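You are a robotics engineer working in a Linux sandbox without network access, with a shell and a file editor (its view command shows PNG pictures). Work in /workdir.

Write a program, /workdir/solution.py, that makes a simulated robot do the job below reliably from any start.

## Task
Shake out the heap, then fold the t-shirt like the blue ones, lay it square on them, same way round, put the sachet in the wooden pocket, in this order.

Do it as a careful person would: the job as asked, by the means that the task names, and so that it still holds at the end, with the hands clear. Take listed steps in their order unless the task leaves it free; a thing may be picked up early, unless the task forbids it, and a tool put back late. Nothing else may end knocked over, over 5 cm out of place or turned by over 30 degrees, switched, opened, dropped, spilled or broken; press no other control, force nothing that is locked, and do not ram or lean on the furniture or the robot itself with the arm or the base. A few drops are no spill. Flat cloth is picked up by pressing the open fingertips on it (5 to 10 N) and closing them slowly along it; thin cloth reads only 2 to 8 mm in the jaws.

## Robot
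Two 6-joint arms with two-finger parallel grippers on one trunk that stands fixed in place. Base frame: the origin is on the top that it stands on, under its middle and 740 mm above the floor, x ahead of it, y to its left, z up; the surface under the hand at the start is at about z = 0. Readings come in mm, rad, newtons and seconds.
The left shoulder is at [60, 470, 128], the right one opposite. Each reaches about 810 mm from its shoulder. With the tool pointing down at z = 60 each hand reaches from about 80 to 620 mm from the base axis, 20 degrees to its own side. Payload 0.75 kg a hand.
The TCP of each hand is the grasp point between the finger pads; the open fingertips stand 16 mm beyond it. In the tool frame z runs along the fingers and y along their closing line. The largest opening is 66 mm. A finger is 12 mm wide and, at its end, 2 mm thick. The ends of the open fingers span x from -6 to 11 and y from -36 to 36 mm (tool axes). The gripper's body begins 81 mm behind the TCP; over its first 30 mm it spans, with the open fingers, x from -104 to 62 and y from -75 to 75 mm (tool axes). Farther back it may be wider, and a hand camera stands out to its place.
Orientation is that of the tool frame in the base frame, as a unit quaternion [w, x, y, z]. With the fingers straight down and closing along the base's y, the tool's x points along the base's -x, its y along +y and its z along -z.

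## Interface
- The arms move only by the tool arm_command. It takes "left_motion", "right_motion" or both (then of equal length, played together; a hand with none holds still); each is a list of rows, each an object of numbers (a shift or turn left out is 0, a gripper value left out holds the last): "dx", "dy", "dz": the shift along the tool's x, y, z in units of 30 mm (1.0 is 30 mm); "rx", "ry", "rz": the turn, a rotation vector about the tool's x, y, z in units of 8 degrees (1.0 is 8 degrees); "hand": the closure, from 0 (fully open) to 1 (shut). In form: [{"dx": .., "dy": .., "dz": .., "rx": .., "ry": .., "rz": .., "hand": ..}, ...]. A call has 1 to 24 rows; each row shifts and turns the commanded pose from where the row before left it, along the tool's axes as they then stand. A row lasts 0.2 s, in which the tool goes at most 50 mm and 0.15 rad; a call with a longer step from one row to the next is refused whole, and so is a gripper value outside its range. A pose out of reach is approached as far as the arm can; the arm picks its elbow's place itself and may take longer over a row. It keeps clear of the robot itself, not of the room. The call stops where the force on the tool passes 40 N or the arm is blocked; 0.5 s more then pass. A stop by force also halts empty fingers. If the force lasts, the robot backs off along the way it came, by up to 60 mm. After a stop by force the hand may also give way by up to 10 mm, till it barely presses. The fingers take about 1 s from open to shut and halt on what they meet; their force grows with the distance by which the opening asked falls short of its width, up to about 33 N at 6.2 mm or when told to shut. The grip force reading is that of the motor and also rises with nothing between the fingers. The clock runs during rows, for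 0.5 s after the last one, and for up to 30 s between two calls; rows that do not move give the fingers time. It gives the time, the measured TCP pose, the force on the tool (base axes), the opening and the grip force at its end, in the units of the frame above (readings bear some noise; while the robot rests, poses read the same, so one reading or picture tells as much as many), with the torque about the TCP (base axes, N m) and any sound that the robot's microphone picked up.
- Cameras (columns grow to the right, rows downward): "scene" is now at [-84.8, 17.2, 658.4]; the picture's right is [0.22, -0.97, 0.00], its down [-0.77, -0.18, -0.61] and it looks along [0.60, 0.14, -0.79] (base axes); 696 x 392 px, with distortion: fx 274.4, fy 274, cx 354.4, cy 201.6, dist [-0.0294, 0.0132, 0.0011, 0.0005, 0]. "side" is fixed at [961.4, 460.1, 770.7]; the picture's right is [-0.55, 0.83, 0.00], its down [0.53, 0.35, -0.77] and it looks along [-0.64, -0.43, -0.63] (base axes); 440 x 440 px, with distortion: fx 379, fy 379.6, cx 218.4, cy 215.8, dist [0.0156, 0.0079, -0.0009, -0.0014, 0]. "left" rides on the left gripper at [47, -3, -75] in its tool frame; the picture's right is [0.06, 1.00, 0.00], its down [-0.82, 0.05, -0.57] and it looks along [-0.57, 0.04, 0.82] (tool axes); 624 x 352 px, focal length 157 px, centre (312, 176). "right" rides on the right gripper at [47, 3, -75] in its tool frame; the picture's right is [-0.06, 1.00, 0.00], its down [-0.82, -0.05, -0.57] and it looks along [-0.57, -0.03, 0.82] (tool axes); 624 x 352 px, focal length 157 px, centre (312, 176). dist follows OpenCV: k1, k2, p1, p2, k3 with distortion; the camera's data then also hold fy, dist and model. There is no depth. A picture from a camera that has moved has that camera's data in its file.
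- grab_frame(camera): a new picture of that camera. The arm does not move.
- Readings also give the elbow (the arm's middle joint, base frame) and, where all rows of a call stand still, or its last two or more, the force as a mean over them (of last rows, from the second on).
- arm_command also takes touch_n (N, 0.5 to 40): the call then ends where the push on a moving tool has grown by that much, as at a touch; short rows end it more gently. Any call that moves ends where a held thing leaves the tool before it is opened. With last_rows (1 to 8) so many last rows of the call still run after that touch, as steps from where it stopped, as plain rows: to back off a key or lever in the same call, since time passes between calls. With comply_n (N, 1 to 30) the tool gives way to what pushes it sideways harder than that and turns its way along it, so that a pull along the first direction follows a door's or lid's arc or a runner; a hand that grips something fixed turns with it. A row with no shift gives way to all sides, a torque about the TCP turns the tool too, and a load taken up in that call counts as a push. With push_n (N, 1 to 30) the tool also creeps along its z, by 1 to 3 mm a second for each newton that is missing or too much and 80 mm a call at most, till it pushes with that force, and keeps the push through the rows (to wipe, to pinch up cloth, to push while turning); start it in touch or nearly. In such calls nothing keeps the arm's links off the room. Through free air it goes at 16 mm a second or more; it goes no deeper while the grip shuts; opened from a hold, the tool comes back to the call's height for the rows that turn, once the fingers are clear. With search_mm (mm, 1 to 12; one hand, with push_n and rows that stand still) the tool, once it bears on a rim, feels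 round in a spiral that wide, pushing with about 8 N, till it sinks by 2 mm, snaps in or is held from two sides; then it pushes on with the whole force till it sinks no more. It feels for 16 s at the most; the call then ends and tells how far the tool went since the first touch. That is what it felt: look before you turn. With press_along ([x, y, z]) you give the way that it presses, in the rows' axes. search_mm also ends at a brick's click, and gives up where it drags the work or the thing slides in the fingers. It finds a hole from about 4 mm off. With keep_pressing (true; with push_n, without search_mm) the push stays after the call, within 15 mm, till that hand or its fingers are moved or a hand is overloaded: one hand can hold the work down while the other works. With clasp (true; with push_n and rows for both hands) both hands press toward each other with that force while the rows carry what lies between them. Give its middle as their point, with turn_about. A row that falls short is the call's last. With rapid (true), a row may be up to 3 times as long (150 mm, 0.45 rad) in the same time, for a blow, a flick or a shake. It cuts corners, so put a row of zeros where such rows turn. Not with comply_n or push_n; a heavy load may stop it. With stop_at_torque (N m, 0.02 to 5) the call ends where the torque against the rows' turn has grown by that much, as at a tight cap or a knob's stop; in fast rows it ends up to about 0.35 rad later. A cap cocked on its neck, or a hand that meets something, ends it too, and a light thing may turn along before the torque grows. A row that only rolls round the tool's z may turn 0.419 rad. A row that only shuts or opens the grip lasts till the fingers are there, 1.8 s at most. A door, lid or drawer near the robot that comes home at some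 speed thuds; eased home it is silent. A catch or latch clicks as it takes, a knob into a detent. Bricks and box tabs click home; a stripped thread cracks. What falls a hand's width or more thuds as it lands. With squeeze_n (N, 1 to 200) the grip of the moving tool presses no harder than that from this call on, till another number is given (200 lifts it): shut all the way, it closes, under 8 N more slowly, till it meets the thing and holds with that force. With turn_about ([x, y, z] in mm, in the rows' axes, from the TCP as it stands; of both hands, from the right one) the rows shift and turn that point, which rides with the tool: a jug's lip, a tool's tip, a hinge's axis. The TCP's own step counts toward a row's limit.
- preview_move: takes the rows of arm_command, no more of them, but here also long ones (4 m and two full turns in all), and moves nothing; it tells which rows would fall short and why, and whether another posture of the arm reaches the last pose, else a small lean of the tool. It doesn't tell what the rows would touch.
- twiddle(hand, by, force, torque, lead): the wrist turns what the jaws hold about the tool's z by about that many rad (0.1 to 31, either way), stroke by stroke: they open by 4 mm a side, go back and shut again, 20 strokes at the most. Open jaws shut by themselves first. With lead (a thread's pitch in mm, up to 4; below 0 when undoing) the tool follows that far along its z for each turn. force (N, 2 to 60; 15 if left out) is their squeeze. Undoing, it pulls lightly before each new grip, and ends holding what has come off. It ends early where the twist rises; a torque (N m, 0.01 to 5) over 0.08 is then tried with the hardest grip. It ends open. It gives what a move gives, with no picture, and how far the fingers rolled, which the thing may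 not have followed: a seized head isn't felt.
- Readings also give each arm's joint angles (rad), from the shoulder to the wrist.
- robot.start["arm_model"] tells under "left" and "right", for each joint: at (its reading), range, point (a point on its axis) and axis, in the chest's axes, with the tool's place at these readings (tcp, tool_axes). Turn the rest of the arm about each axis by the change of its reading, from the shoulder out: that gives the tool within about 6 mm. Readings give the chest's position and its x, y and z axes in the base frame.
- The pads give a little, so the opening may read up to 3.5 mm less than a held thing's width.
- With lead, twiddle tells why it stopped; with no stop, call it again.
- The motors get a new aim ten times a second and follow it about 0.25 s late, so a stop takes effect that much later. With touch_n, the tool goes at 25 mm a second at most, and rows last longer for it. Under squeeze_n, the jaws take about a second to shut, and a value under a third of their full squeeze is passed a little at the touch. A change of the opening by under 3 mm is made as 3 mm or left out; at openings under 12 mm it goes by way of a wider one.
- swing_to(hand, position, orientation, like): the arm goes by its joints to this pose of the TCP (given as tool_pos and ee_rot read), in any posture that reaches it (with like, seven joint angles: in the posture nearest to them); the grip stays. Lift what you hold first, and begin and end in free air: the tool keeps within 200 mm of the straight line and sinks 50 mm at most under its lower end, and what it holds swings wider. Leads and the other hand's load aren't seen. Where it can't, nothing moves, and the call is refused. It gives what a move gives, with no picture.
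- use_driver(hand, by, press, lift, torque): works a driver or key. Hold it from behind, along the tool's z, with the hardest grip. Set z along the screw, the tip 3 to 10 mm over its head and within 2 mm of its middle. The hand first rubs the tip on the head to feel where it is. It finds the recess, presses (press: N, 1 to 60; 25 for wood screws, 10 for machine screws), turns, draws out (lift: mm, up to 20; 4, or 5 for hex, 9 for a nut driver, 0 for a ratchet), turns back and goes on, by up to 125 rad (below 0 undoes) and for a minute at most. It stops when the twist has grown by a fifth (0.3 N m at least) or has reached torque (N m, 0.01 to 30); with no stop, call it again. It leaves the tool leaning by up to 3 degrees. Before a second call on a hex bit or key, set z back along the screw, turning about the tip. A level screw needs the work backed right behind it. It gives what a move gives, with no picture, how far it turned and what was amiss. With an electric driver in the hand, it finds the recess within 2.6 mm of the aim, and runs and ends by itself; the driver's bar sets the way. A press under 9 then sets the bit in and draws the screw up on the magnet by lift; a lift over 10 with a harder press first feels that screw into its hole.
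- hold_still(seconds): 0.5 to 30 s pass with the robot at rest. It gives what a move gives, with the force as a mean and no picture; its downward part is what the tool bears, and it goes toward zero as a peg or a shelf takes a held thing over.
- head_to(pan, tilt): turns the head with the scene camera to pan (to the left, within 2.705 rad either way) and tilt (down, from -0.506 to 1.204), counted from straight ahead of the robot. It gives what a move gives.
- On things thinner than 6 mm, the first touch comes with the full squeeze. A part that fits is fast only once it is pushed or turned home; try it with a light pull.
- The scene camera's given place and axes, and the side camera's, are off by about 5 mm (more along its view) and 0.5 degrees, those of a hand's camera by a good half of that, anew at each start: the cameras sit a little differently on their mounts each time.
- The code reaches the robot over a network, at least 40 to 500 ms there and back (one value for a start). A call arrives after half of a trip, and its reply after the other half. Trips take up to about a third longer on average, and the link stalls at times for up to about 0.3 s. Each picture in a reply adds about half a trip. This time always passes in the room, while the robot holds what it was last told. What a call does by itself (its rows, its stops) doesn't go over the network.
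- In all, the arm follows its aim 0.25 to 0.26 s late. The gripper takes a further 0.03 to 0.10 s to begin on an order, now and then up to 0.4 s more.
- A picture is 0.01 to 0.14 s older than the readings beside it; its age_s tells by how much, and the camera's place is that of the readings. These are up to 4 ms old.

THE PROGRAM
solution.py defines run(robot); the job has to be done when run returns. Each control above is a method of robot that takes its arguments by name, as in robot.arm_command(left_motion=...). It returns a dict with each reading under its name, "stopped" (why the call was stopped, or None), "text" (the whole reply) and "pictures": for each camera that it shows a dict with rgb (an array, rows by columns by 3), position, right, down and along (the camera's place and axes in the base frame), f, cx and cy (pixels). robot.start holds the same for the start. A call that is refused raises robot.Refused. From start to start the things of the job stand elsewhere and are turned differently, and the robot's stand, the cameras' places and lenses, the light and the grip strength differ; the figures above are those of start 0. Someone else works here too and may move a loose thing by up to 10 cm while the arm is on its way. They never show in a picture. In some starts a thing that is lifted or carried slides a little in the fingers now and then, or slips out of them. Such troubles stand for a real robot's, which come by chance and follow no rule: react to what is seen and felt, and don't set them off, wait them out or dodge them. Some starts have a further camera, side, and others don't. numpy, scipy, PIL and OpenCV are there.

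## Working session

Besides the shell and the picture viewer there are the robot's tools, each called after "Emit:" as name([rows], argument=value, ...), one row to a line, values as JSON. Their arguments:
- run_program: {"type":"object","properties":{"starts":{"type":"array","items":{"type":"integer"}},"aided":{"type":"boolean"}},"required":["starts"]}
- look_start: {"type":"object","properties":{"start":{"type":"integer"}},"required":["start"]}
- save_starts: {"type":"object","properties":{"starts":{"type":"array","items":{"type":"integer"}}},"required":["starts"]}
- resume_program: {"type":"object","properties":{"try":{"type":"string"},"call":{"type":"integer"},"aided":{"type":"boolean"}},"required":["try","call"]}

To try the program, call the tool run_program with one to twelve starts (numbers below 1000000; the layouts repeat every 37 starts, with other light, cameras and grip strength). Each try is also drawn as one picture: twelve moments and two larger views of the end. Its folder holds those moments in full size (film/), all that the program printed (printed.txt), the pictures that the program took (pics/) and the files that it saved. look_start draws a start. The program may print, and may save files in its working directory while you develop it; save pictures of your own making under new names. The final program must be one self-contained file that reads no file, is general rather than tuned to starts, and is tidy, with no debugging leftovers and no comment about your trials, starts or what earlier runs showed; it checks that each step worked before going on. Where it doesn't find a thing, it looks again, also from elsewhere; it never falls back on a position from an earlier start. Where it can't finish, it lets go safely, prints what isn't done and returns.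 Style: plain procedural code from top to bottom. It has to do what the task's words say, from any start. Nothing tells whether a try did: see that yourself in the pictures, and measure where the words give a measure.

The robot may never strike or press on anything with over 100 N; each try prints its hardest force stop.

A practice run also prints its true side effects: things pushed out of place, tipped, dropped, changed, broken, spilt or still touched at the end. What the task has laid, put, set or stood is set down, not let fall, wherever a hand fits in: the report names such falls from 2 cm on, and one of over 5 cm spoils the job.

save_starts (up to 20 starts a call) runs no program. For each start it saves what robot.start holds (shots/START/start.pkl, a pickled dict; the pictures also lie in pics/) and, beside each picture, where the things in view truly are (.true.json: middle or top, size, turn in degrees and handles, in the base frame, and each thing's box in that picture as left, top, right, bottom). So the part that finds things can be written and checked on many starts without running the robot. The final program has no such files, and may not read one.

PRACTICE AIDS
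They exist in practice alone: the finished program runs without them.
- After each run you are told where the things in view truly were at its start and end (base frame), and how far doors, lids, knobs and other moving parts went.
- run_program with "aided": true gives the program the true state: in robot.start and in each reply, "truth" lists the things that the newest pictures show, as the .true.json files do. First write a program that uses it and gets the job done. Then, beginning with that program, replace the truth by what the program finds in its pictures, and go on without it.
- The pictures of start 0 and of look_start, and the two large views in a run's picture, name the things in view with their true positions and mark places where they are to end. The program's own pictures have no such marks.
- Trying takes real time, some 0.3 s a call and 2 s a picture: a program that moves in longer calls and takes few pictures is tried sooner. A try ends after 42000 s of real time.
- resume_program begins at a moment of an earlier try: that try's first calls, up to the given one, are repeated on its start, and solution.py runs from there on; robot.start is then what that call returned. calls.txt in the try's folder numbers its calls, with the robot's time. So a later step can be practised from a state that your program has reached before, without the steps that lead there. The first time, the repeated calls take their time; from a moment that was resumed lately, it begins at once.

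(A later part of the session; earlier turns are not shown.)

```bash
cd /workdir && sed -n 1,420p src/c_steps.py
```

```text
# Pinching cloth

def edge_grip(hand, inner, out, toward, width, tilt, pitch, follow):
    """A grip across an edge: one fingertip at inner on the cloth, the other width mm farther out and lower."""
    middle, slope = inner + out * width / 2, np.tan(np.radians(pitch))
    head = heading(perp(out) * np.sign(perp(out) @ toward))
    R = leaning(hand, [on_level(middle, -8), on_level(middle + 8 * along(head), 50)], head, tilt,
                (heading(-out), pitch))
    return {'middle': middle, 'R': R, 'span': width * np.hypot(1, slope), 'rise': width / 2 * slope,
            'draw': -out * (follow * width + 4 * give(hand, middle)),
            'peek': along(head) * max(0, 14 - 50 * R[:2, 2] @ along(head)) + 38 * slope * out}


def corner_target(corner, ahead, aside, grip, toward):
    """The target for a pinch at a corner whose edges face ahead and aside."""
    inner = corner - grip[0] * ahead - grip[1] * aside
    return inner, along(grip[2]) @ (ahead, aside), toward, [(aside, grip[1]), (ahead, grip[0])]


def give(hand, p):
    """By how many mm the arm yields to a newton there."""
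    return (distance(hand, p) / 460) ** 2


def hover(grips, z):
    """Hold the open hands over their grips so that their cameras see them."""
    ways = {}
    for hand, grip in grips.items():
        p = grip['middle'] + grip['peek']
        ways[hand] = [way(hand, 0.85 * p + 0.15 * aim(hand)[:2], z + 55, grip['R'], closure(grip['span']), FAST),
                      way(hand, p, z, grip['R'])]
    go(ways)


def press_and_shut(grips, surface):
    """Press the open fingertips down till the force shows it, and close them slowly along the table."""
    level = {hand: max(surface, grip['rise']) for hand, grip in grips.items()}
    go({hand: [point(grip['middle'], level[hand] + 18, grip['R'], closure(grip['span']))]
        for hand, grip in grips.items()}, 14)
    log('   lag', {h: np.round(lag(h), 1) for h in grips}, 'F', {h: force(h)[2] for h in grips})  #dev
    ways = {}
    for hand, grip in grips.items():
        p, off = grip['middle'], np.clip(lag(hand), -6, (6, 6, 8))
        z = level[hand] - off[2] - 4 * give(hand, p) + 12 * norm(grip['R'][:2, 2])
        ways[hand] = [point(p - off[:2] - 1.5 * along(bearing(hand, p)), z, grip['R'])]
    for _ in range(4):
        play(route(ways, 9))
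        show('down', ways)  #dev
        ways = {hand: [point(p, p[2] - min(11 - force(hand)[2], 8) * give(hand, p), R)]
                for hand, (p, R) in S['aim'].items() if hand in grips and force(hand)[2] < 6.5}
        if not ways:
            break
    paths = {}
    for hand, grip in grips.items():
        p, R = S['aim'][hand]
        p = p - (0, 0, (np.clip(10 - force(hand)[2], 0, 8) - np.clip(force(hand)[2] - 18, 0, 6) / 2) * give(hand, p))
        draw = on_level(grip['draw'], -grip['rise'])
        paths[hand] = [(p, R, S['closed'][hand])] + [(p + draw * k, R, 1.) for k in (0.1, 0.35, 0.65, 0.85, 0.93, 1)]
        S['pinched'][hand] = grip['middle'], R
    S['squeeze'] = 30
    play(paths)
    S['squeeze'] = 200
    if any(holds(hand) and S['reading'][hand + '_grip_force'] < 10 for hand in grips):
        set_fingers(grips, 1.)
    show('pinch', grips)  #dev


def pinch_edges(shirt, targets, pitch=4., tilts=(0, 0), surface=2., follow=0.35, thick=0.):
    """Pinch the shirt next to its outline. Gives the pinched points as the scene camera would place them.

    A target is the inner fingertip's place, the way to the outer one, roughly the way that the hand faces, and the way
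    and distance to each edge close by.
    """
    todo, pinched = list(targets), {}
    for deeper, gap, steeper, least in ((0, 9, 0, thick), (3, 5, -6, thick), (7, 11, 5, 0)):
        grips = {}
        for hand in todo:
            inner, out, toward, edges = targets[hand]
            width = min(far / max(normal @ out, 0.1) for normal, far in edges) + deeper + gap
            grips[hand] = edge_grip(hand, inner + S['offset'][hand] - deeper * out, out, toward, width,
                                    tilts[HANDS.index(hand)], pitch + steeper, follow)
        hover(grips, surface + 38)
        for hand, grip in grips.items():
            inner, out, _, edges = targets[hand]
            c, planned = colours(hand_picture(hand), surface + 1.5), inner + S['offset'][hand]
            match_shirt(hand, c, shirt, inner)
            seen = inner + S['offset'][hand]
            for normal, far in edges:
                log('   edge', hand, edge_along(c, seen + far * normal, normal, 16 + 2 * deeper))  #dev
                seen = seen + normal * (edge_along(c, seen + far * normal, normal, 16 + 2 * deeper) or 0)
            grip['middle'] = grip['middle'] + seen - planned
            pinched[hand] = seen - S['offset'][hand] - deeper * out
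        press_and_shut(grips, surface)
        todo = [hand for hand in todo if not holds(hand) or opening(hand) < least]
        if not todo:
            return pinched
        log('   MISSED', todo)  #dev
    raise RuntimeError('the fingers get no hold of the t-shirt')


def put_back():
    """After a mishap near the table: take what a hand still holds back to where it was pinched, and let go."""
    ways = {}
    for hand in filter(holds, HANDS):
        p, R = S['pinched'][hand]
        height = 12 + min(0.3 * norm(aim(hand)[:2] - p), 90)
        ways[hand] = [way(hand, (aim(hand)[:2] + p) / 2, max(height, aim(hand)[2] / 2), R), way(hand, p, 10, R)]
    if ways:
        play(route(ways, 28))
    let_go(HANDS)


def put_down():
    """After a mishap in the air: lay what a hand still holds on the middle of the table, and let go."""
    high = [hand for hand in HANDS if holds(hand) and aim(hand)[2] > 60]
    if len(high) < 2:
        let_go([hand for hand in HANDS if hand not in high], 40)
    if high:
        half = max(norm(aim('left') - aim('right')) / 2 if len(high) == 2 else 0, 70)
        play(route({hand: [aloft(hand, aim(hand), max(aim(hand)[2], 400), 55)]
                    + [aloft(hand, (x, SIDE[hand] * half - 55), z, tilt)
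                       for x, z, tilt in ((480, 440, 55), (370, 250, 40), (190, 20, 20))] for hand in high}))
        let_go(high, 34)


# Shaking out

def choose_place(cam, shirt, half_shape, best_x, xs):
    """Where on the table a shape, given by one half, lies clear of the other things."""
    c = colours(cam, 0)
    things = solid_part(c['wood'] | c['blue'] | c['purple'], 6) & ~grown(shirt, 8)
    spots = np.array([(x, y) for x in xs for y in range(-130, 46, 5)], float)
    shape = np.array([(u, s * v) for u, v in half_shape for s in (-1, 1)], float)
    room = sample(clearance(things | ~S['table']), spots[:, None] + shape).min(1)
    best = (np.minimum(room, 24) - np.abs(spots - (best_x, -55)) @ (0.2, 0.15)).argmax()
    log('   place', spots[best], 'room', round(float(room[best])))  #dev
    return spots[best]


def pinch_heap(ends, takers):
    """Pinch ends of the heap; takers tells which hand takes which end."""
    on_pile = (np.abs(to_frame(ends, S['board']) - (PILE_MIDDLE, 0)) < PILE / 2 - 15).all(1).any()
    insist(on_pile and 'the t-shirt lies crumpled on the pile')
    grips = {}
    for hand, k in takers.items():
        out = unit(ends[k] - ends[1 - k])
        p = ends[k] - 12 * out
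        grips[hand] = {'middle': p, 'out': out, 'span': 36, 'rise': 0, 'draw': -4 * out, 'peek': 0,
                       'R': leaning(hand, [on_level(p, -8), on_level(p, 110)], bearing(hand, p), 24)}
    for depth in (10, 13, 16):
        hover(grips, 70)
        for hand, grip in grips.items():
            c = colours(hand_picture(hand), 5)
            cloth = c['yellow'] & c['seen'] & around(grip['middle'], 55)
            insist(cloth.sum() < 25 and 'the heap is not where it was seen')
            inside = -clearance(c['yellow'] | ~c['seen'])[cloth]
            points = GRID[cloth][inside >= min(depth, inside.max())]
            outmost = points @ grip['out'] - 0.35 * norm(points - grip['middle'], axis=1)
            grip['middle'] = points[outmost.argmax()]
        press_and_shut(grips, 3.)
        grips = {hand: grip for hand, grip in grips.items() if not holds(hand)}
        if not grips:
            return
        log('   MISSED', list(grips))  #dev
    raise RuntimeError('the fingers get no hold of the heap')


def draw_nearer(ends, k):
    """One hand draws the end of the heap that the other one cannot reach toward that hand."""
    hand, toward = HANDS[1 - k], -along(bearing(HANDS[k], ends[k]))
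    pinch_heap(ends, {hand: k})
    p, R = S['aim'][hand]
    carry({hand: [raised(hand, 45), way(hand, p[:2] + 90 * toward, 45, R), way(hand, p[:2] + 120 * toward, 14, R)]}, 30)
    let_go([hand], 34)


def spread_heap(cam, shirt, ends):
    """Lift the heap by its ends, stretch and shake it, and draw it out on the table toward the robot."""
    x0, y0 = choose_place(cam, shirt, [(0, 235), (40, 215), (90, 165), (200, 165), (325, 165)], 165, range(135, 200, 5))
    pinch_heap(ends, {'left': 0, 'right': 1})
    half = 185

    def held(hand, x, z, tilt):
        return aloft(hand, vec(x, y0 + SIDE[hand] * half), z, tilt)

    carry({hand: [raised(hand, 90), aloft(hand, (held(hand, 380, 450, 55)[0] + aim(hand)) / 2, 290, 40),
                  held(hand, 380, 450, 55)] for hand in HANDS})
    while half < 220 and force('right')[1] - force('left')[1] < 7:
        half += 18
        carry({hand: [held(hand, 380, 450, 55)] for hand in HANDS})
    half -= 4
    shake(2)
    carry({hand: [held(hand, x0 + 390, 375, 55), held(hand, x0 + 240, 240, 40), held(hand, x0, 20, 20)]
           for hand in HANDS})
    let_go(HANDS, 34, {hand: vec(-12, 12 * SIDE[hand]) for hand in HANDS})


def pinch_hem(shirt, hem, first):
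    """Pinch the hem's corners, the left hand that with the index first. Gives half the span that keeps it taut."""
    across = unit(hem[1] - hem[0])
    pinch_edges(shirt, {hand: corner_target(hem[k], -perp(across), (2 * k - 1) * across, HEM_GRIP,
                                            along(0.7 * bearing(hand, hem[k])))
                        for hand, k in zip(HANDS, (first, 1 - first))}, 3, (15, 15))
    log('   hem span', round(norm(aim('left') - aim('right')) / 2 + 3), 'of', round(norm(hem[1] - hem[0]) / 2))  #dev
    return norm(aim('left') - aim('right')) / 2 + 3


def lay_from_hem(cam, shirt, hem, first):
    """Hang the shirt from its hem, shake it, and draw it out flat toward the robot."""
    shape = [(0, 160), (120, 160), (245, 195), (290, 215), (330, 230), (385, 135), (425, 55), (420, 0)]
    x0, y0 = choose_place(cam, shirt, shape, 120, range(95, 160, 5))
    half = pinch_hem(shirt, hem, first)

    def at(hand, x):
        return vec(x + S['offset'][hand][0], y0 + SIDE[hand] * half)

    def held(hand, x, z, tilt):
        return way(hand, at(hand, x), z, facing(-90 * SIDE[hand], min(tilt, 45)))

    carry({hand: [raised(hand, 70), held(hand, np.clip(hem[0, 0], 320, 460), 330, 50), held(hand, 460, 535, 72)]
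           for hand in HANDS})
    shake(1)
    peek('side'); log('   tension', (force('right') - force('left'))[1] / 2)  #dev
    ways = {}
    for hand in HANDS:
        R = laying(hand, vec(0, 0, 0), HEM_GRIP[2], 12, 3)
        ways[hand] = [held(hand, 590, 440, 65), held(hand, 400, 290, 45), way(hand, at(hand, x0 + 90), 70, R),
                      way(hand, at(hand, x0 + 18), 4, R, None, 30)]
    carry(ways)
    let_go(HANDS, 24, {hand: 24 * along((180 - HEM_GRIP[2]) * SIDE[hand]) for hand in HANDS})


def lay_crosswise(shirt, hem):
    """Lay the shirt down with one corner of its hem behind the other, so that the hands can change corners."""
    half = pinch_hem(shirt, hem, 0)
    stations = ((300, -55, 90, 240, 40), (350, -55, 90, 440, 55), (350, -110, 135, 440, 55), (350, -170, 180, 400, 55),
                (350, -90, 180, 220, 40), (350, 40, 180, 12, 20))
    carry({hand: [raised(hand, 70)] + [aloft(hand, vec(x, y) + SIDE[hand] * half * along(turn), z, tilt)
                                       for x, y, turn, z, tilt in stations] for hand in HANDS})
    let_go(HANDS, 24, {hand: vec(0, 20) for hand in HANDS})


def shake_out():
    """Work on the shirt till it lies flat, front down, with its hem toward the robot. Gives its mask and frame."""
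    last = None
    for moves_left in range(7, -1, -1):
        cam, shirt = search('t-shirt', find_shirt)
        misfit, hem = find_hem(shirt)
        frame = flat_frame(shirt, hem) if misfit < 5 else None
        note('shake out', last, 'hem', round(misfit, 1), 'area', shirt.sum() * CELL ** 2, 'print', shows_print(cam, shirt))  #dev
        if frame is not None and not shows_print(cam, shirt):
            return shirt, frame
        insist(not moves_left and 'the t-shirt does not come to lie flat')
        spread, ends = shirt.sum() * CELL ** 2 > 70000, far_ends(cam, shirt)
        stretch = [distance(hand, end) for hand, end in zip(HANDS, ends)]
        try:
            if frame is not None:
                lay_crosswise(shirt, hem)
                last = 'crosswise'
            elif last == 'crosswise' and misfit < 8:
                lay_from_hem(cam, shirt, hem, hem[:, 0].argmax())
                last = 'hem'
            elif (spread and misfit < 6.5) or (last == 'spread' and misfit < 12):
                lay_from_hem(cam, shirt, hem, hem[:, 1].argmax())
                last = 'hem'
            elif max(stretch) > 735:
                draw_nearer(ends, np.argmax(stretch))
            else:
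                spread_heap(cam, shirt, ends)
                last = 'spread'
        except RuntimeError:
            mishap()  #dev
            put_down()


# Folding

def fold_over(hand, frame, start, flat, line, top):
    """Carry the pinched point from start over the line to the mirror image of its place on the flat shirt."""
    pivot = line + 5

    def at(u, v, z, pace):
        return way(hand, spot(frame, hand, u, v) + S['offset'][hand], z, S['pinched'][hand][1], None, pace)

    arc = []
    for angle in (40, 70, 105, 135):
        u, v = start + (flat - start) * min(1, angle / 105)
        out, up = 0.93 * (v - pivot) * along(angle)
        arc.append(at(u, pivot + out, 4 + up, 28))
    end = 2 * pivot - flat[1]
    log('   fold', hand, np.round(start), np.round(flat), round(end))  #dev
    carry({hand: arc + [at(flat[0], end + 14, top + 10, 28), at(flat[0], end, top, 15)]})
    let_go([hand], 22, {hand: -22 * outward(frame, hand)})


def smoothed_out(edge):
    """Where a point of the outline would be on the flat shirt; a sleeve with its end turned in lies farther up."""
    if edge[0] < 200 or edge[1] < 170:
        return edge
    return CUFF if edge[0] < CUFF[0] else edge + (0, 12)


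def fold_edges(shirt, frame, edges, bite, line, tops):
    """Pinch the sides at edges, and fold first the left and then the right one over the line."""
    pinched = pinch_edges(shirt, {hand: (spot(frame, hand, u, v - bite), outward(frame, hand), along(frame[2]),
                                         [(outward(frame, hand), bite)]) for hand, (u, v) in edges.items()})
    start = {hand: to_frame(p, frame) * (1, SIDE[hand]) for hand, p in pinched.items()}
    if len(edges) == 2:
        u, v = start['right']
        flap, aside = v - line - 5, tipped(S['aim']['right'][1], frame[2] + 90, 25)
        carry({'right': [way('right', spot(frame, 'right', u, v - 0.04 * flap) + S['offset']['right'], 4 + 0.25 * flap,
                             aside)]}, 28)
    for hand, top in zip(HANDS, tops):
        if hand in edges:
            fold_over(hand, frame, start[hand], start[hand] + smoothed_out(edges[hand]) - edges[hand], line, top)


def waist(edge):
    return vec(55, reach_at(edge, 55))


def cuff(edge):
    """The place for the fingers on a sleeve's end."""
    sleeve = edge[(edge[:, 0] > 235) & (edge[:, 0] < 365)]
    insist(len(sleeve) == 0 and 'the t-shirt has left its place')
    u = min(sleeve[sleeve[:, 1] > sleeve[:, 1].max() - 3, 0].mean() - 16, 325)
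    return vec(u, reach_at(edge, u))


def fold_in_sides(shirt, frame):
    """Fold in the sides at the hem, then at the sleeves. Gives the shirt's new mask."""
    for find, bite, line, tops in (waist, 16, WAIST_LINE, (7, 7)), (cuff, 18, CUFF_LINE, (9, 13)):
        for tries_left in (3, 2, 1, 0):
            edges = {hand: find(half_outline(shirt, frame, hand)) for hand in HANDS}
            note('sides', find.__name__, {h: np.round(e) for h, e in edges.items()})  #dev
            edges = {hand: edge for hand, edge in edges.items() if edge[1] > 122}
            if not edges:
                break
            insist(not tries_left and 'a side of the t-shirt does not stay folded')
            try:
                fold_edges(shirt, frame, edges, bite, line, tops)
            except RuntimeError:
                mishap()  #dev
                put_back()
            shirt = look_at_shirt()
    return shirt


def end_corners(shirt, frame, end, grip):
    """Targets at the corners of the near (-1) or far (1) end of the shirt, once its sides are folded in."""
    targets = {}
    for hand in HANDS:
        u = ends_at(shirt, frame, 70 * SIDE[hand], 4)[end > 0]
        v = np.clip(reach_at(half_outline(shirt, frame, hand), u - end * (grip[0] + 8)), 75, 112)
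        u = ends_at(shirt, frame, (v - grip[1]) * SIDE[hand], 3)[end > 0]
        log('   corner', hand, round(u), round(v))  #dev
        out = outward(frame, hand)
        targets[hand] = corner_target(spot(frame, hand, u, v), end * along(frame[2]), out, grip, -out)
    return targets


def near_tilts(frame):
    """The tilts that keep both hands, at the near corners of the shirt, clear of each other and the robot's post."""
    return np.clip(vec(2, 0) - vec(0.2, -0.2) * frame[1], 2, 16)


def hem_middle(shirt, frame):
    """The middle of the folded shirt's near end."""
    u = np.mean([ends_at(shirt, frame, v, 10)[0] for v in (-60, 60)])
    left, right = (np.mean([reach_at(half_outline(shirt, frame, hand), u + k) for k in (20, 35, 50)]) for hand in HANDS)
    return vec(u, (left - right) / 2)


def fold_shoulders(shirt, frame):
    """Pinch both shoulders, draw the shirt clear of the robot's post, and carry them over onto the hem."""
    hem = hem_middle(shirt, frame)
    drag = vec(np.clip(185 - place(hem, frame)[0], 0, 70), 0)
    pinched = pinch_edges(shirt, end_corners(shirt, frame, 1, SHOULDER_GRIP), SHOULDER_PITCH, (16, 16), 3., 0.4)
    start = {hand: to_frame(p, frame) for hand, p in pinched.items()}
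    first, half = dict(S['aim']), (start['left'] - start['right'])[1] / 2 + 6

    def arc(angles, hem):
        ways = {hand: [] for hand in HANDS}
        for hand, tilt in zip(HANDS, near_tilts(frame)):
            p0 = place(start[hand] + drag + (8, 6 * SIDE[hand]), frame) + S['offset'][hand]
            p1 = place(hem + (SHOULDER_LAND, half * SIDE[hand]), frame) + usual_offset([hand])
            last = laying(hand, frame, SHOULDER_GRIP[2], tilt + 4, 22)
            for angle in angles:
                back, up = along(angle)
                R = tipped(blend(first[hand][1], last, (1 - back) / 2), frame[2] - 90 * SIDE[hand], 12 * up)
                ways[hand].append(way(hand, p0 + (p1 - p0) * (1 - back) / 2, 14 + SHOULDER_ARC * up, R, None,
                                      35 if 0 < angle < 165 else 20))
        carry(ways)

    log('   hem', np.round(hem), 'drag', np.round(drag), start, half)  #dev
    arc((0, 25, 50, 75, 95), hem + drag)
    shirt = find_shirt(picture('scene'))
    insist(shirt is None and 'the t-shirt has left its place')
    log('   hem now', np.round(hem_middle(shirt, frame))); peek('side')  #dev
    arc((115, 135, 155, 170, 180), np.clip(hem_middle(shirt, frame), hem + drag - 40, hem + drag + 40))
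    show('landed'); peek('side')  #dev
    let_go(HANDS, 24, {hand: 22 * along(frame[2] + (180 - SHOULDER_GRIP[2]) * SIDE[hand]) for hand in HANDS})


def fold_in_half(shirt, frame):
    """Gives the folded shirt's mask and frame."""
    frame = centred(shirt, frame, 20, 385)[0]
    note('strip', np.round(frame, 1), ends_at(shirt, frame, 0, 80), [(u, *(round(reach_at(half_outline(shirt, frame, h), u)) for h in HANDS)) for u in range(20, 400, 40)])  #dev
    for _ in range(2):
        try:
            fold_shoulders(shirt, frame)
        except RuntimeError:
            mishap()  #dev
            put_back()
        shirt = look_at_shirt()
        lengths = [np.ptp(ends_at(shirt, frame, v, 10)) for v in (-55, 55)]
        note('packet', np.round(lengths), np.round(ends_at(shirt, frame, 0, 70)))  #dev
        if all(abs(length - PILE[0]) < 35 for length in lengths):
            return shirt, folded_frame(shirt, frame)[0]
        insist(min(lengths) < 350 and 'the t-shirt is folded askew')
```

```bash
cd /workdir && sed -n 420,740p src/c_steps.py; cat src/z_dev.py src/x_exp.py build.sh
```

```text
        insist(min(lengths) < 350 and 'the t-shirt is folded askew')
    raise RuntimeError('the shoulders do not stay on the hem')


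# Moving the board

def work_place(board, shirt, frame):
    """A free place for the board at which both hands reach the pile."""
    off_shirt, on_table = clearance(shirt), -clearance(S['table'])
    rim = np.array([p for k in np.linspace(-1, 1, 8) for s in (-1, 1) for p in ((k, s), (s, k))])
    rim = rim * BOARD / 2 + (BOARD_MIDDLE, 0)
    spots = np.array([(x, y) for x in range(120, 330, 10) for y in range(100, 460, 10)], float)
    left_hand = place([(ends_at(shirt, frame, 0, 70)[0] + u, v) for u, v in ((45, 175), (-15, 150))], frame)

    def lack(distances, least):
        return np.maximum(least - distances.min(1), 0)

    best = (np.inf,)
    for turn in range(-50, 11, 5):
        turned = vec(0, 0, turn)
        edge = spots[:, None] + place(rim, turned)
        grips = spots[:, None] + place(vec((-100, 75), (-100, -75), (130, -75)) + (PILE_MIDDLE, 0), turned)
        off_pile = (np.abs(to_frame(left_hand - spots[:, None], turned) - (PILE_MIDDLE, 0)) - PILE / 2).max(-1)
        cost = 6 * (lack(sample(off_shirt, edge), 24) + lack(sample(on_table, edge), -10)
                    + lack(distance('left', edge), 135) + lack(norm(edge, axis=-1), 80))
        cost += 3 * (lack(off_pile, 22) + lack(distance('left', grips[:, :1]), 235))
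        cost += np.maximum(distance('right', grips[:, 1:]) - (660, 700), 0).sum(1)
        cost += 0.04 * norm(spots - board[:2], axis=1) + 0.3 * abs(turn - board[2]) + 0.4 * abs(turn + 10)
        if cost.min() < best[0]:
            best = cost.min(), vec(*spots[cost.argmin()], turn)
    log('   work place', best)  #dev
    return best[1]


def is_at(board, goal, within):
    return norm(board[:2] - goal[:2]) < within and abs(board[2] - goal[2]) < 0.4 * within


def past_the_foot(board):
    """The board's frame, moved away from the left arm's foot if it is too close to that."""
    foot = to_frame(SHOULDER['left'], board) - (BOARD_MIDDLE, 0)
    gap = np.clip(foot, -BOARD / 2, BOARD / 2) - foot
    return vec(*place(unit(gap) * max(135 - norm(gap), 0), board), board[2])


def slide_board(board, goal, within, looked_again):
    """Take the board by the side wall of its pocket and slide it to goal."""
    wall = (-4, -61)
    p = place(wall, board) + usual_offset()
    R = leaning('left', [on_level(p, 10)], board[2])
    go({'left': [way('left', p, 150, R, closure(50), FAST), way('left', p, 52, R)]})
    seen = match_board(hand_picture('left'), board, -1)
    log('   board', np.round(board, 1), 'by hand', seen if seen is None else np.round(seen, 1))  #dev
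    insist(seen is None and not looked_again and 'the board is not where it was seen')
    seen = board + on_level(usual_offset(), 0) if seen is None else seen
    off = np.clip(lag('left'), -8, 8)
    p = place(wall, seen) - 0.6 * off[:2]
    R = leaning('left', [on_level(p, 10)], seen[2])
    go({'left': [point(p, 36, R), point(p, 14 - off[2], R, None, 15)]})
    S['squeeze'] = 40
    set_fingers(['left'], 1., 5)
    show('wall', ['left'])  #dev
    insist(not 3 < opening('left') < 13 and 'the fingers have missed the pocket')
    shift, z, target = aim('left')[:2] - place(wall, board), aim('left')[2] + 6, goal
    for _ in range(3):
        stations = [*map(past_the_foot, np.linspace(S['board'], target, 2 + int(norm(target - S['board']) / 34))[1:-1]),
                    target]
        go({'left': [way('left', place(wall, at) + shift, z, rotation((0, 0, np.radians(at[2] - board[2]))) @ R)
                     for at in stations]}, 18, 0.05)
        S['board'] = target
        found = find_board(picture('scene'), goal)
        log('   at', found, 'goal', goal)  #dev
        if found is None or is_at(found, goal, 0.6 * within):
            break
        target = target + np.clip(goal - found, (-25, -25, -12), (25, 25, 12))


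def bring_board(goal, within):
    for attempt in range(5):
        board = look_at_board()
        note('board', np.round(board, 1), 'goal', np.round(goal, 1))  #dev
        if is_at(board, goal, within):
            return board
        insist(attempt == 4 and 'the board does not go to its place')
        with suppress(RuntimeError):
            slide_board(board, goal, within, attempt > 0)
        S['squeeze'] = 200
        let_go(['left'], max(26, opening('left')))


# Laying the folded shirt on the pile

def hanging(hand, frame, tilt):
    """A hand from which a corner hangs; it leans back so that the collar does not fall onto the chest."""
    return laying(hand, frame, 0, tilt, HANG_LEAN)


def stays_behind(frame, first, last):
    """Whether some of the lifted shirt is still on the table between two values of u."""
    u, v = np.moveaxis(to_frame(GRID, frame), -1, 0)
    area = (solid_part(colours(picture('scene'), 3)['yellow'], 4) & (u > first) & (u < last) & (np.abs(v) < 130)).sum()
    log('   behind', area * CELL ** 2, 'w', [opening(h) for h in HANDS], 'T', round((force('right') - force('left'))[1] / 2, 1)); peek('side')  #dev
    return area * CELL ** 2 > 500


def lift_corners(frame):
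    """Grip all layers at both near corners and lift till the shirt hangs.

    Gives half the folded shirt's length, and where the hands hold it, counted from its middle.
    """
    for steeper in (0, 7, -5, 12):
        shirt = look_at_shirt()
        frame, half = folded_frame(shirt, frame)
        pinched = pinch_edges(shirt, end_corners(shirt, frame, -1, PACKET_GRIP), PACKET_PITCH + steeper, near_tilts(frame), 5., PACKET_FOLLOW, 3.)
        peek('side')  #dev
        grips, low = {hand: to_frame(p, frame) for hand, p in pinched.items()}, dict(S['aim'])

        def lifted(*stations):
            return {hand: [way(hand, low[hand][0][:2] + u * along(frame[2]) + STRETCH * outward(frame, hand), z,
                               blend(low[hand][1], hanging(hand, frame, 38), share)) for u, z, share in stations]
                    for hand in HANDS}

        play(route(lifted((6, 40, 0.1), (40, 115, 0.5)), 30))
        peek('left', 'right')  #dev
        if not stays_behind(frame, -half - 20, -half + 70) and all(map(holds, HANDS)):
            carry(lifted((100, 170, 1), (150, PILE_TOP + 230, 1)), 35)
            insist(stays_behind(frame, -half - 20, half) and 'the hem has slipped out of the fingers')
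            middle = (aim('left') + aim('right')) / 2
            span = (aim('left') - middle)[:2] @ outward(frame, 'left')
            log('   half', round(half), 'grips', grips, 'span', round(span))  #dev
            return half, {hand: vec(grips[hand][0], (grips['left'] + grips['right'])[1] / 2 + SIDE[hand] * span)
                          for hand in HANDS}
        log('   SCOOP AGAIN')  #dev
        go(lifted((2, 40, 0.1), (-6, 14, 0)), 25)
        let_go(HANDS, 30, {hand: 20 * along(frame[2] + (180 - PACKET_GRIP[2]) * SIDE[hand]) for hand in HANDS})
    raise RuntimeError('the fingers do not get all layers of the folded t-shirt')


def swing_over(pile, half, grips, *stations):
    """Lead the held corners about the pile's far end, making up for what the arms sag.

    A station is the angle from upright, the slack in the cloth, a shift outward and upward, and the pace.
    """
    ways, apart = {}, (lag('left') - lag('right'))[:2] @ outward(pile, 'left') / 2
    for hand, tilt, last_tilt in (('left', 30, 8), ('right', 42, 20)):
        first, last = hanging(hand, pile, tilt), laying(hand, pile, LAY_YAW, last_tilt, LAY_PITCH)
        off, ways[hand] = np.clip(lag(hand), -20, 20) * (1, 1, 0.85), []
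        for angle, slack, out, up, pace in stations:
            z, back = (half - grips[hand][0] - slack) * along(angle)
            v = grips[hand][1] + SIDE[hand] * min(apart, apart / 2)
            ways[hand].append(way(hand, place((half - back + out, v), pile) - off[:2], PILE_TOP + z + up - off[2],
                                  blend(first, last, np.clip((angle - 15) / 65, 0, 1)), None, pace))
    carry(ways)
    log('   lag', {h: np.round(lag(h)) for h in HANDS}, 'T', round((force('right') - force('left'))[1] / 2, 1))  #dev


def lay_on_pile(pile, half, grips):
    """Set the fold of the hanging shirt on the pile's far end and lay its shoulders toward the robot.

    The hands let go once the shirt is seen to lie over the pile; else they lift it and aim better.
    """
    goal = pile + on_level(usual_offset(), 0)
    for tries_left in (2, 1, 0):
        log('   hang pile', np.round(pile, 1), 'goal', np.round(goal, 1))  #dev
        swing_over(goal, half, grips, (0, 0, 16, 56, 35), (0, 0, 16, 36, 12))
        peek('side', 'scene')  #dev
        swing_over(goal, half, grips, (0, 0, 12, -6, 15), (15, 8, 3, 6, 26))
        swing_over(goal, half, grips, (35, 6, 3, 6, 26), (52, 4, 3, 6, 26))
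        swing_over(goal, half, grips, (70, 2, 2, 6, 26), (90, 0, 4, LAY_HEIGHT + 18, 20))
        swing_over(goal, half, grips, (90, 0, 0, LAY_HEIGHT, 10))
        show('set')  #dev
        peek('side')  #dev
        off = off_pile(picture('scene'), pile, half)
        log('   off pile', np.round(off, 1))  #dev
        if not tries_left or norm(off * (1, 1, 1.6)) < 12:
            break
        swing_over(goal, half, grips, (70, 4, 2, 8, 26), (45, 6, 3, 8, 35), (15, 8, 3, 8, 35), (0, 0, 12, 40, 26))
        goal = goal - off
    let_go(HANDS, 28, {hand: LAY_SWEEP * along(pile[2] + (180 - LAY_YAW) * SIDE[hand]) for hand in HANDS})


def lies_square(pile):
    """Whether the shirt's four edges are those of the pile."""
    shirt = search('t-shirt', lambda cam: find_shirt(cam, PILE_TOP + 14))[1]
    sides = [side_line(half_outline(shirt, pile, hand), -60, 85) @ (1, u) for hand in HANDS for u in (-60, 85)]
    off = np.r_[np.abs(ends_at(shirt, pile, 0, 70)) - PILE[0] / 2, np.array(sides) - PILE[1] / 2]
    note('on pile: near far left left right right', np.round(off))  #dev
    peek('side')  #dev
    return np.abs(off).max() < 25


def fold_onto_pile():
    """Gives whether the shirt has come to lie square on the pile."""
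    shirt, frame = shake_out()
    shirt = fold_in_sides(shirt, frame)
    shirt, frame = fold_in_half(shirt, frame)
    S['home'] = look_at_board()
    board = bring_board(work_place(S['home'], shirt, frame), 22)
    pile = search('pile', lambda cam: find_pile(cam, board))[1]
    lay_on_pile(pile, *lift_corners(frame))
    return lies_square(pile)


def return_board():
    if S['home'] is not None:
        bring_board(S['home'], 14)
        S['home'] = None


# The sachet

def take_sachet(hand, sachet, level):
    """Grip the sachet across its width. Gives how high the fingertips are over what it lies on."""
    head = max(sachet[2] + vec(-180, 0, 180), key=lambda a: along(a) @ along(0.6 * bearing(hand, sachet)))
    p = sachet[:2] + 22 * along(head)
    R = leaning(hand, [on_level(p, 0), on_level(p, 60)], head)
    go({hand: [way(hand, p, 150, R, 0., FAST), way(hand, p, level + 62, R)]})
    seen = find_sachet(hand_picture(hand), around(sachet, 140))
    log('   sachet', np.round(sachet), 'by hand', seen if seen is None else np.round(seen))  #dev
    insist(seen is None and 'the sachet is not where it was seen')
    R = leaning(hand, [on_level(seen, 0), on_level(seen, 60)], head + (seen[2] - head + 90) % 180 - 90)
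    go({hand: [point(seen, level + 34, R)]})
    off = np.clip(lag(hand), -9, 9)
    go({hand: [point(seen[:2] - off[:2], level + 7 - off[2], R)]}, 16)
    S['squeeze'] = 9
    set_fingers([hand], 1., 2)
    show('sachet', [hand])  #dev
    insist(not 15 < opening(hand) < 50 and 'the fingers have missed the sachet')
    return measured(hand)[0][2] - level


def set_down(hand, p, R, z):
    """Lower the held sachet till the fingertips are at z, and let go."""
    carry({hand: [way(hand, p, z + 12, R)]}, 14)
    play(route({hand: [way(hand, p, z - lag(hand)[2] - 2, R)]}, 7))
    show('set down', [hand])  #dev
    set_fingers([hand], closure(opening(hand) + 12), 3)
    go({hand: [raised(hand, aim(hand)[2] + 35, 20), raised(hand, 160, FAST), parked(hand)]})


def hand_across(height):
    """Carry the sachet low over the table to where the left hand reaches it."""
    z, middle = aim('right')[2] + 16, vec(265, 15)
    carry({'right': [raised('right', z, 15), way('right', middle, z, facing(0))]}, 36)
    set_down('right', middle, facing(0), height)


def put_in_pocket(board, height):
    """Carry the sachet in from the side, just over the rim, and lower it where the hand's camera sees the pocket."""
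    R, z = leaning('left', [on_level(board, 10)], board[2] - 90), height + 41

    def beside(v, level, pace=None):
        return way('left', place((-5, v), board), level, R, None, pace)

    carry({'left': [raised('left', z - 20, 15), beside(-230, z - 8), beside(-165, z)]}, 36)
    high = z - np.clip(lag('left')[2], -12, 0)
    carry({'left': [beside(-140, high, 15), beside(40, high)]}, 36)
    seen = match_board(hand_picture('left'), board, 1)
    log('   pocket', np.round(board, 1), 'by hand', seen if seen is None else np.round(seen, 1))  #dev
    seen = board + on_level(usual_offset(), 0) if seen is None else seen
    R = leaning('left', [on_level(seen, 10)], seen[2] - 90)
    carry({'left': [way('left', seen, z - 4, R)]}, 20)
    set_down('left', seen[:2] - np.clip(lag('left')[:2], -8, 8), R, POCKET_FLOOR + height)


def stow_sachet():
    for moves_left in range(7, -1, -1):
        board = look_at_board()
        sachet = search('sachet', lambda cam: find_sachet(cam, grown(S['table'], 10)))[1]
        u, v = to_frame(sachet, board)
        note('sachet', np.round(sachet), 'in pocket frame', round(u), round(v))  #dev
        if abs(u) < 34 and abs(v) < 70:
            return
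        insist(not moves_left and 'the sachet does not get into the pocket')
        hand = 'left' if distance('left', sachet) < 570 else 'right'
        height = 0
        try:
            height = take_sachet(hand, sachet, BOARD_TOP if -45 < u < 60 and abs(v) < BOARD[1] / 2 else 0)
            if hand == 'left':
                put_in_pocket(board, height)
            else:
                hand_across(height)
        except RuntimeError:
            mishap()  #dev
            if holds(hand):
                play(route({hand: [way(hand, aim(hand), height + 2, S['aim'][hand][1])]}, 7))
            let_go([hand], FULL_OPENING)


# The job

def run(robot):
    S.update(robot=robot, reading=robot.start, view=None, board=None, home=None, squeeze=200, pinched={},
             told=dict.fromkeys(HANDS, 200), closed=dict.fromkeys(HANDS, 0.),
             offset={hand: vec(0, 0) for hand in HANDS}, offsets={hand: [] for hand in HANDS})
    S['aim'] = {hand: measured(hand) for hand in HANDS}
    todo = ['fold the t-shirt and lay it on the pile', 'put the sachet in the pocket']
    try:
        park(HANDS)
        S['table'] = search('table', find_table)[1]
        look_at_board()
        for tries_left in (1, 0):
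            try:
                if not fold_onto_pile():
                    print('Not done: the t-shirt is on the pile, but its edges are not square with it.')
                break
            except RuntimeError as trouble:
                mishap()  #dev
                put_down()
                return_board()
                insist(not tries_left and trouble)
        todo[0] = 'slide the board back to its place'
        return_board()
        del todo[0]
        stow_sachet()
    except (RuntimeError, robot.Refused) as trouble:
        mishap()  #dev
        S['aim'] = {hand: measured(hand) for hand in HANDS}
        put_down()
        print(f'Not done: {"; ".join(todo)}. Reason: {trouble}.')


# ---- development harness
import traceback
def log(*a):
    with open('log.txt','a') as f: print(*a,file=f)
def truth(name):
    for t in S.get('truth') or []:
        if t['name']==name: return t
def note(*a):
    t=truth('yellow t-shirt'); log('==',S['reading']['time_s'],*a)
    if t: log('      truth',{k:v for k,v in t.items() if k not in('name','box')})
    if a[0] in('board','sachet') or 'pile' in a[0]: log('      ',[{k:v for k,v in t.items() if k in('centre','top','yaw','tilt')} for t in S.get('truth') or [] if t['name'] in('wooden pocket','folded blue t-shirt','sachet')])
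def show(tag,hands=HANDS):
    r=S['reading']; s=f"[{tag}] t={r['time_s']}"
    for h in hands: s+=f"\n    {h[0]} tip={np.round(measured(h)[0],1)} err={np.round(lag(h),1)} F={r[h+'_force']} w={r[h+'_gripper_width']} g={r[h+'_grip_force']}"
    log(s)
def mishap(): log('   MISHAP',traceback.format_exc().strip().splitlines()[-1]); show('mishap')
def picture(camera):
    r=S['robot'].grab_frame(camera=camera)
    if camera=='scene' and 'truth' in r: S['truth']=r['truth']
    return r['pictures'][camera]
def peek(*cams):
    for c in cams:
        try: picture(c)
        except Exception: pass
    t=truth('yellow t-shirt')
    if 'scene' in cams and t: log('      truth',{k:v for k,v in t.items() if k not in('name','box')})
import contextlib
@contextlib.contextmanager
def suppress(e):
    try: yield
    except e: mishap()
class TimeUp(Exception): pass
_play=play
def play(paths):
    if S['reading']['time_s']>S.get('cap',CAP): raise TimeUp
    return _play(paths)
_run=run
def run(robot):
    S['truth']=robot.start.get('truth'); t=truth('linen board')
    if t:
        L=min(LAY,key=lambda s:np.hypot(LAY[s][0]-t['centre'][0],LAY[s][1]-t['centre'][1])); globals().update(VAR.get(L,{})); log('layout',L,VAR.get(L))
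    try: _run(robot); log('end',S['reading']['time_s'])
    except Exception: log(traceback.format_exc())
LAY={0: [430.0, 389.0], 1: [390.0, 378.0], 2: [362.0, 382.0], 3: [398.0, 306.0], 4: [390.0, 335.0], 5: [521.0, 327.0], 6: [340.0, 332.0], 7: [446.0, 345.0], 8: [475.0, 417.0], 9: [381.0, 461.0], 10: [445.0, 367.0], 11: [350.0, 351.0], 12: [352.0, 303.0], 13: [479.0, 438.0], 14: [393.0, 304.0], 15: [398.0, 337.0], 16: [359.0, 315.0], 17: [386.0, 348.0], 18: [506.0, 386.0], 19: [415.0, 345.0], 20: [465.0, 420.0], 21: [333.0, 342.0], 22: [432.0, 388.0], 23: [361.0, 385.0], 24: [339.0, 331.0], 25: [391.0, 446.0], 26: [469.0, 281.0], 27: [503.0, 453.0], 28: [487.0, 424.0], 29: [444.0, 427.0], 30: [627.0, 325.0], 31: [400.0, 372.0], 32: [416.0, 384.0], 33: [345.0, 322.0], 34: [356.0, 302.0], 35: [359.0, 483.0], 36: [378.0, 336.0]}


# ---- experiment
def _run(robot):
    S.update(robot=robot, reading=robot.start, view=(0,1.0), home=None, squeeze=200, pinched={}, told=dict.fromkeys(HANDS, 200), closed={'left':closure(26),'right':closure(24)},
             offset={'left':vec(-6,10),'right':vec(-4,4)}, offsets={'left':[vec(0,12)],'right':[vec(1.5,1)]}, board=vec(164.3,227.8,-9.5))
    S['aim'] = {hand: parked(hand)[:2] for hand in HANDS}
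    S['table'] = (GRID[...,0]<680)&(np.abs(GRID[...,1])<600)
    globals().update(X)
    cam = picture('scene'); pile = find_pile(cam, S['board']); shirt = find_shirt(cam)
    frame = vec(113.4,-56.2,0.7); near, far = ends_at(shirt, frame, 0, 70); frame = centred(shirt, frame, near + 30, far - 15)[0]
    log('frame', frame, 'pile', pile)
    hold = lift_corners(frame)
    lay_on_pile(pile + on_level(usual_offset(), 0), *hold)
    lies_square(pile)
X={}
#!/bin/bash
# build.sh dev|final [extra files]
cd /workdir/src
if [ "$1" = final ]; then cat a_head.py b_vision.py c_steps.py | grep -v '  #dev$' > /workdir/solution.py
else shift; cat a_head.py b_vision.py c_steps.py z_dev.py z_var.py "$@" > /workdir/solution.py; fi
python3 -m py_compile /workdir/solution.py && wc -l /workdir/solution.py && date
```

```bash
cd /workdir && cat dev/dry7.py; cat dev/hang.py; ls dev runs | head -150; nproc
```

```text
"""dry run of solution.py (dev build) in a painted world; checks reach, rows, clearances"""
import sys,glob,os,traceback; sys.path.insert(0,'/workdir/dev')
from fake import *
from tv import load
import cv2
from multiprocessing import Pool
FLAT=[(0,158),(248,158),(245,195),(330,230),(385,135),(425,55),(412,0)]
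def one(n):
    out=[]; spec=importlib.util.spec_from_file_location('sol','/workdir/solution.py'); m=importlib.util.module_from_spec(spec); spec.loader.exec_module(m)
    f=Fake(n); f.st['text']=''; vec=m.vec; T={t['name']:t for t in f.start['truth']}
    for h in m.HANDS: f.st[h+'_grip_force']=30; f.st[h+'_force']=[0,0,11]
    keys=os.environ.get('K','reach,STOP,MISHAP,Trace,not found,MISSED,AGAIN').split(',')
    def lg(*a):
        s=' '.join(map(str,a))
        if any(k in s for k in keys): out.append(s)
    m.log=lg; m.peek=lambda *a:None
    real=f.start['pictures']['scene']; table=m.find_table(real); b=T['linen board']
    pk=T.get('wooden pocket'); a=(pk['yaw']-90) if pk else b['yaw']-90; a=(a+90)%180-90
    W=dict(board=vec(*(np.array(b['centre'][:2])-129*m.along(a)),a),shirt=np.array(T['yellow t-shirt']['corners'])[:,:2],z=4,sachet=vec(*T['sachet']['centre'][:2],T['sachet']['yaw']),front=False)
    table=cv2.fillConvexPoly(np.zeros(table.shape,np.uint8),cv2.convexHull(m.cells(np.vstack([m.GRID[table],[[-50,400],[-50,-380]]])).astype(np.int32)),1)>0
    m.S['table']=table; hs=m.find_shirt(real)
    if hs is not None and hs.sum()*4>24000: W['shirt']=m.outline(hs,8.)
    def sym(half,x): return m.place(np.array(half+[(u,-v) for u,v in half[::-1]],float),x)
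    def render(cam,hide=False):
        H,Wd=cam['rgb'].shape[:2]; v,u=np.indices((H,Wd)); d=((u-cam['cx'])/cam['f'])[...,None]*cam['right']+((v-cam['cy'])/cam['f'])[...,None]*cam['down']+cam['along']
        img=np.full((H,Wd,3),(40,30,25),np.uint8)
        def paint(mask,z,col):
            t=(z-cam['position'][2])/np.minimum(d[...,2],-1e-3); c=m.cells(cam['position']+d*t[...,None]).astype(np.float32)
            img[(cv2.remap(mask.astype(np.uint8),c,None,cv2.INTER_NEAREST)>0)&(t>0)]=col
        poly=lambda P:cv2.fillPoly(np.zeros(table.shape,np.uint8),[(m.cells(P)*16).round().astype(np.int32)],1,shift=4)
        paint(table,0,(170,170,168)); paint(poly(sym([(-41,115),(299,115)],W['board'])),4,(215,165,115))
        pile=vec(*m.place((177,-2),W['board']),W['board'][2])
        for z in(10,26,42): paint(poly(sym([(-112,48),(-88,90),(100,89),(110,78)],pile)),z,(120,160,215))
        if not hide:
            P=sym([(-112,48),(-88,95),(110,95)],pile) if W['z']>50 else W['shirt']; paint(poly(P),W['z'],(225,205,80))
            if W['front']: paint(m.around(m.place((280,0),W['x']),17),4,(230,110,80))
        paint(poly(sym([(-32,21),(32,21)],W['sachet'])),11,(130,100,170)); cam['rgb']=img; return cam
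    def grab(camera):
        f.t+=0.2
        if camera=='scene':
            pan,tilt=m.S['view']; al=vec(np.cos(pan)*np.cos(tilt),np.sin(pan)*np.cos(tilt),-np.sin(tilt)); ri=vec(np.sin(pan),-np.cos(pan),0)
            if W.get('sliding'): W['board']=m.S['board']
            cam=dict(rgb=real['rgb'],position=np.array(real['position']),along=al,right=ri,down=np.cross(al,ri),f=274.,cx=354.,cy=201.); return {'pictures':{camera:render(cam,m.holds('left') and m.holds('right') and W.get('step')!='fold_shoulders')}}
        p,R=m.measured(camera); s=m.SIDE[camera]
        cam=dict(rgb=np.zeros((352,624,3)),position=p+R@vec(47,-3*s,-91),right=R@vec(.06*s,1,0),down=R@vec(-.82,.05*s,-.57),along=R@vec(-.57,.04*s,.82),f=157.,cx=312.,cy=176.)
        return {'pictures':{camera:render(cam,m.holds(camera) and m.S['squeeze']!=9)}}
    f.grab_frame=grab; times=[]
    def after(name,fn,before=None):
        g=getattr(m,name)
        def w(*a,**k):
            if before: before(*a)
            W['step']=name; r=g(*a,**k); fn(*a); times.append(f'{name}:{f.t:.0f}'); return r
        setattr(m,name,w)
    cp=m.choose_place
    def choose(*a): W['at']=cp(*a); return W['at']
    m.choose_place=choose
    after('spread_heap',lambda *a:W.update(shirt=sym([(0,158),(248,158),(310,215),(315,0)],vec(W['at'][0]+320,W['at'][1],180))))
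    after('draw_nearer',lambda *a:W.update(shirt=W['shirt']+(-80,-80)))
    flip=[bool(os.environ.get('FLIP'))]
    def laid(*a): W['x']=vec(*W['at'],0); W.update(shirt=sym(FLAT,W['x']),front=flip[0]); flip[0]=False
    after('lay_from_hem',laid)
    after('lay_crosswise',lambda *a:W.update(front=False,shirt=sym([(0,158),(248,158),(260,0)],vec(350,58,-90))))
    after('fold_edges',lambda *a:W.update(shirt=sym([(0,94),(100,94)]+FLAT[1:] if a[3]==16 else [(0,94),(400,94),(425,55),(412,0)],W['x'])))
    after('fold_shoulders',lambda *a:W.update(shirt=sym([(0,55),(10,94),(218,94)],vec(W['x'][0]+np.clip(175-W["x"][0],0,60)-10,W['x'][1],0))))
    after('slide_board',lambda *a:W.update(sliding=False),lambda *a:W.update(sliding=True))
    after('lift_corners',lambda *a:None); after('lay_on_pile',lambda *a:W.update(z=64))
    after('take_sachet',lambda *a:None); after('hand_across',lambda *a:W.update(sachet=vec(265,15,0))); after('put_in_pocket',lambda *a:W.update(sachet=W['board']+(0,0,90)))
    pts=np.array([[x,y,z] for x in(26,46,66) for y in(-22,0,22) for z in(-97,-68)]+[[s*20,t*75,-81] for s in(-1,1) for t in(-1,1)]+[[x,s*25,-81] for s in(-1,1) for x in(-104,-70)]+[[0,0,16],[0,0,-30]],float)
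    cmd=f.arm_command; worst={}
    def ac(left_motion=None,right_motion=None,**o):
        for i in range(len(left_motion or right_motion)):
            r=cmd(left_motion and left_motion[i:i+1],right_motion and right_motion[i:i+1],**o); f.t-=0.7; B={}
            def rec(k,d):
                if d<worst.get(k,(1e9,))[0]: worst[k]=(round(float(d)),W.get('step'),round(f.t))
            for h in m.HANDS:
                q=r[h+'_ee_rot']; R=Rot.from_quat([*q[1:],q[0]]).as_matrix(); B[h]=P=np.array(r[h+'_tool_pos'])+pts@R.T
                Q=np.c_[np.abs(m.to_frame(P,W['board'])-(177,0))-m.PILE/2,P[:,2]-max(50,W['z']+14)]
                if not(W.get('step')=='lay_on_pile'): rec('pile',(np.linalg.norm(np.maximum(Q,0),axis=1)+np.minimum(Q.max(1),0)).min() if not W.get('sliding') else 99)
                rec('table',P[:-2,2].min()); j=m.joints(h,P[-2],R)
                if j is None or j[1]>1.21 or j[2]<0.66 or j[2]>2.95 or abs(j[3])>2.9 or j[4]>2.18 or abs(j[5])>3.05: rec('joint '+h+str(None if j is None else np.round(j,1)) if 0 else 'joint '+h,-1); worst.setdefault('q',None if j is None else np.round(j,2).tolist())
                wr=P[-2]-216*R[:,2]; L=np.linspace(m.SHOULDER[h],wr,30); rec('pole',min(np.linalg.norm(L[:,:2],axis=1).min(),np.linalg.norm(P[:,:2],axis=1).min()))
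                if m.S['squeeze']==9 and r[h+'_gripper_width']<=5: f.st[h+'_gripper_width']=r[h+'_gripper_width']=42
            rec('hands',np.linalg.norm(B['left'][:,None]-B['right'],axis=-1).min())
        f.t+=0.7; return r
    f.arm_command=ac; m.CAP=999; m.print=lambda *a:out.append('PRINT '+str(a))
    m.run(f)
    return f"== {n} t={f.t:.0f} {' '.join(times) if os.environ.get('T') else times[-1:]} {worst}\n"+''.join('    '+l[:1500 if 'Trace' in l else 200]+'\n' for l in out[:int(os.environ.get('N',6))])
if __name__=='__main__':
    ns=list(map(int,sys.argv[1:])) or range(37)
    with Pool(min(len(ns),os.cpu_count())) as p:
        for s in p.imap(one,ns): print(s,end='')
import sys,re,glob; sys.path.insert(0,'/workdir/dev'); sys.path.insert(0,'/workdir')
from tv import load
import numpy as np, cv2, os, solution as m
m.log=lambda *a:None
ims=[]
for r in sys.argv[1:]:
    L=open(r+'/log.txt').read(); g=re.findall(r'hang (\d+) collar (\d+) span (\d+) pile \[([^\]]*)\]',L); e=re.findall(r'scene error \[([^\]]*)\]',L); o=re.findall(r'right right \[([^\]]*)\]',L)
    if not o: continue
    hang,collar,span=map(float,g[-1][:3]); pile=np.array(g[-1][3].split(),float); pile[:2]-=np.array(e[-1].split(),float); o=np.array(o[-1].split(),float)
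    fold=(collar+hang)/2
    fs=sorted(glob.glob(r+'/pics/*_scene.png'))[1:]; best=None
    v,z=np.meshgrid(np.arange(190,-191,-1.),np.arange(300,0,-1.))
    P=np.dstack([m.place(np.dstack([fold+14+0*v,v]),pile),z])
    for f in fs[-14:]:
        c=load(f); rgb=cv2.remap(c['rgb'],m.project(c,P),None,cv2.INTER_LINEAR); y=m.sort_colours(c,rgb.astype(np.float32))['yellow']
        s=y[(z>90)&(z<200)&(np.abs(v)<70)].mean()-y[z<50].mean()*2
        if best is None or s>best[0]: best=s,f,rgb,y
    s,f,rgb,y=best
    rows=[(v[i][y[i]].max(),v[i][y[i]].min()) for i in range(len(z)) if y[i].sum()>120]; zs=[z[i,0] for i in range(len(z)) if y[i].sum()>120]
    rows=np.array(rows); k=slice(-60,-15)
    print(r[-3:],f[-13:],'hang mid %.0f width %.0f bottom %.0f'%(rows[k].mean(),np.mean(rows[k,0]-rows[k,1]),zs[-1]),'| final near mid %.0f far mid %.0f far end %.0f width %.0f'%((o[2]-o[4])/2,(o[3]-o[5])/2,o[1],189+o[3]+o[5]))
    im=rgb[:,:,::-1].copy(); im[::3,190]=(255,0,0); cv2.putText(im,r[-3:],(4,16),0,0.55,(0,0,255),2); ims.append(im)
while len(ims)%5: ims.append(ims[0]*0)
cv2.imwrite('/workdir/view/m.png',np.vstack([np.hstack(ims[i:i+5]) for i in range(0,len(ims),5)]))
dev:
base2.py
base3.py
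base4.py
chkp.py
cm.py
col.py
crop.py
dry.py
dry2.py
dry3.py
dry4.py
dry5.py
dry6.py
dry7.py
dryx.py
e1.py
e2.py
e3.py
eb.py
ex.py
exp1.py
fake.py
fin.py
h13.py
hang.py
job3.py
job4.py
job_s.py
layouts.py
lays.py
lays2.py
lib.py
mk.sh
mont.py
offs.py
overview.py
packs.py
pin.py
ps.py
pst.py
run007.py
runner.py
seq.py
sheet.py
strips.py
t1.py
t10.py
t2.py
t3.py
t4.py
t5.py
t6.py
t7.py
t8.py
t9.py
task.py
task2.py
task3.py
task4.py
tv.py
vision.py
vision2.py
zoom.py

runs:
002_start1
004_start4
005_start17
006_start15
006_start17
006_start32
006_start4
007_start15
007_start17
007_start20
007_start21
007_start26
007_start27
007_start30
007_start32
007_start4
007_start5
007_start6
007_start9
008_start9
009_start6
010_start15
010_start17
010_start20
010_start21
010_start26
010_start27
010_start30
010_start32
010_start4
010_start5
010_start6
010_start9
011_start26
011_start32
011_start35
011_start5
012_start17
012_start20
012_start21
012_start27
012_start30
012_start4
012_start5
012_start6
013_start17
013_start20
013_start21
013_start27
013_start32
013_start4
013_start5
013_start6
014_start17
014_start20
014_start21
014_start27
014_start32
014_start4
014_start5
014_start6
015_start20
016_start20
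017_start20
018_start13
018_start18
018_start25
018_start26
018_start28
018_start3
018_start34
018_start36
018_start46
018_start54
018_start57
018_start64
019_start36
020_start0
020_start10
020_start11
020_start12
020_start14
020_start16
020_start19
2
```

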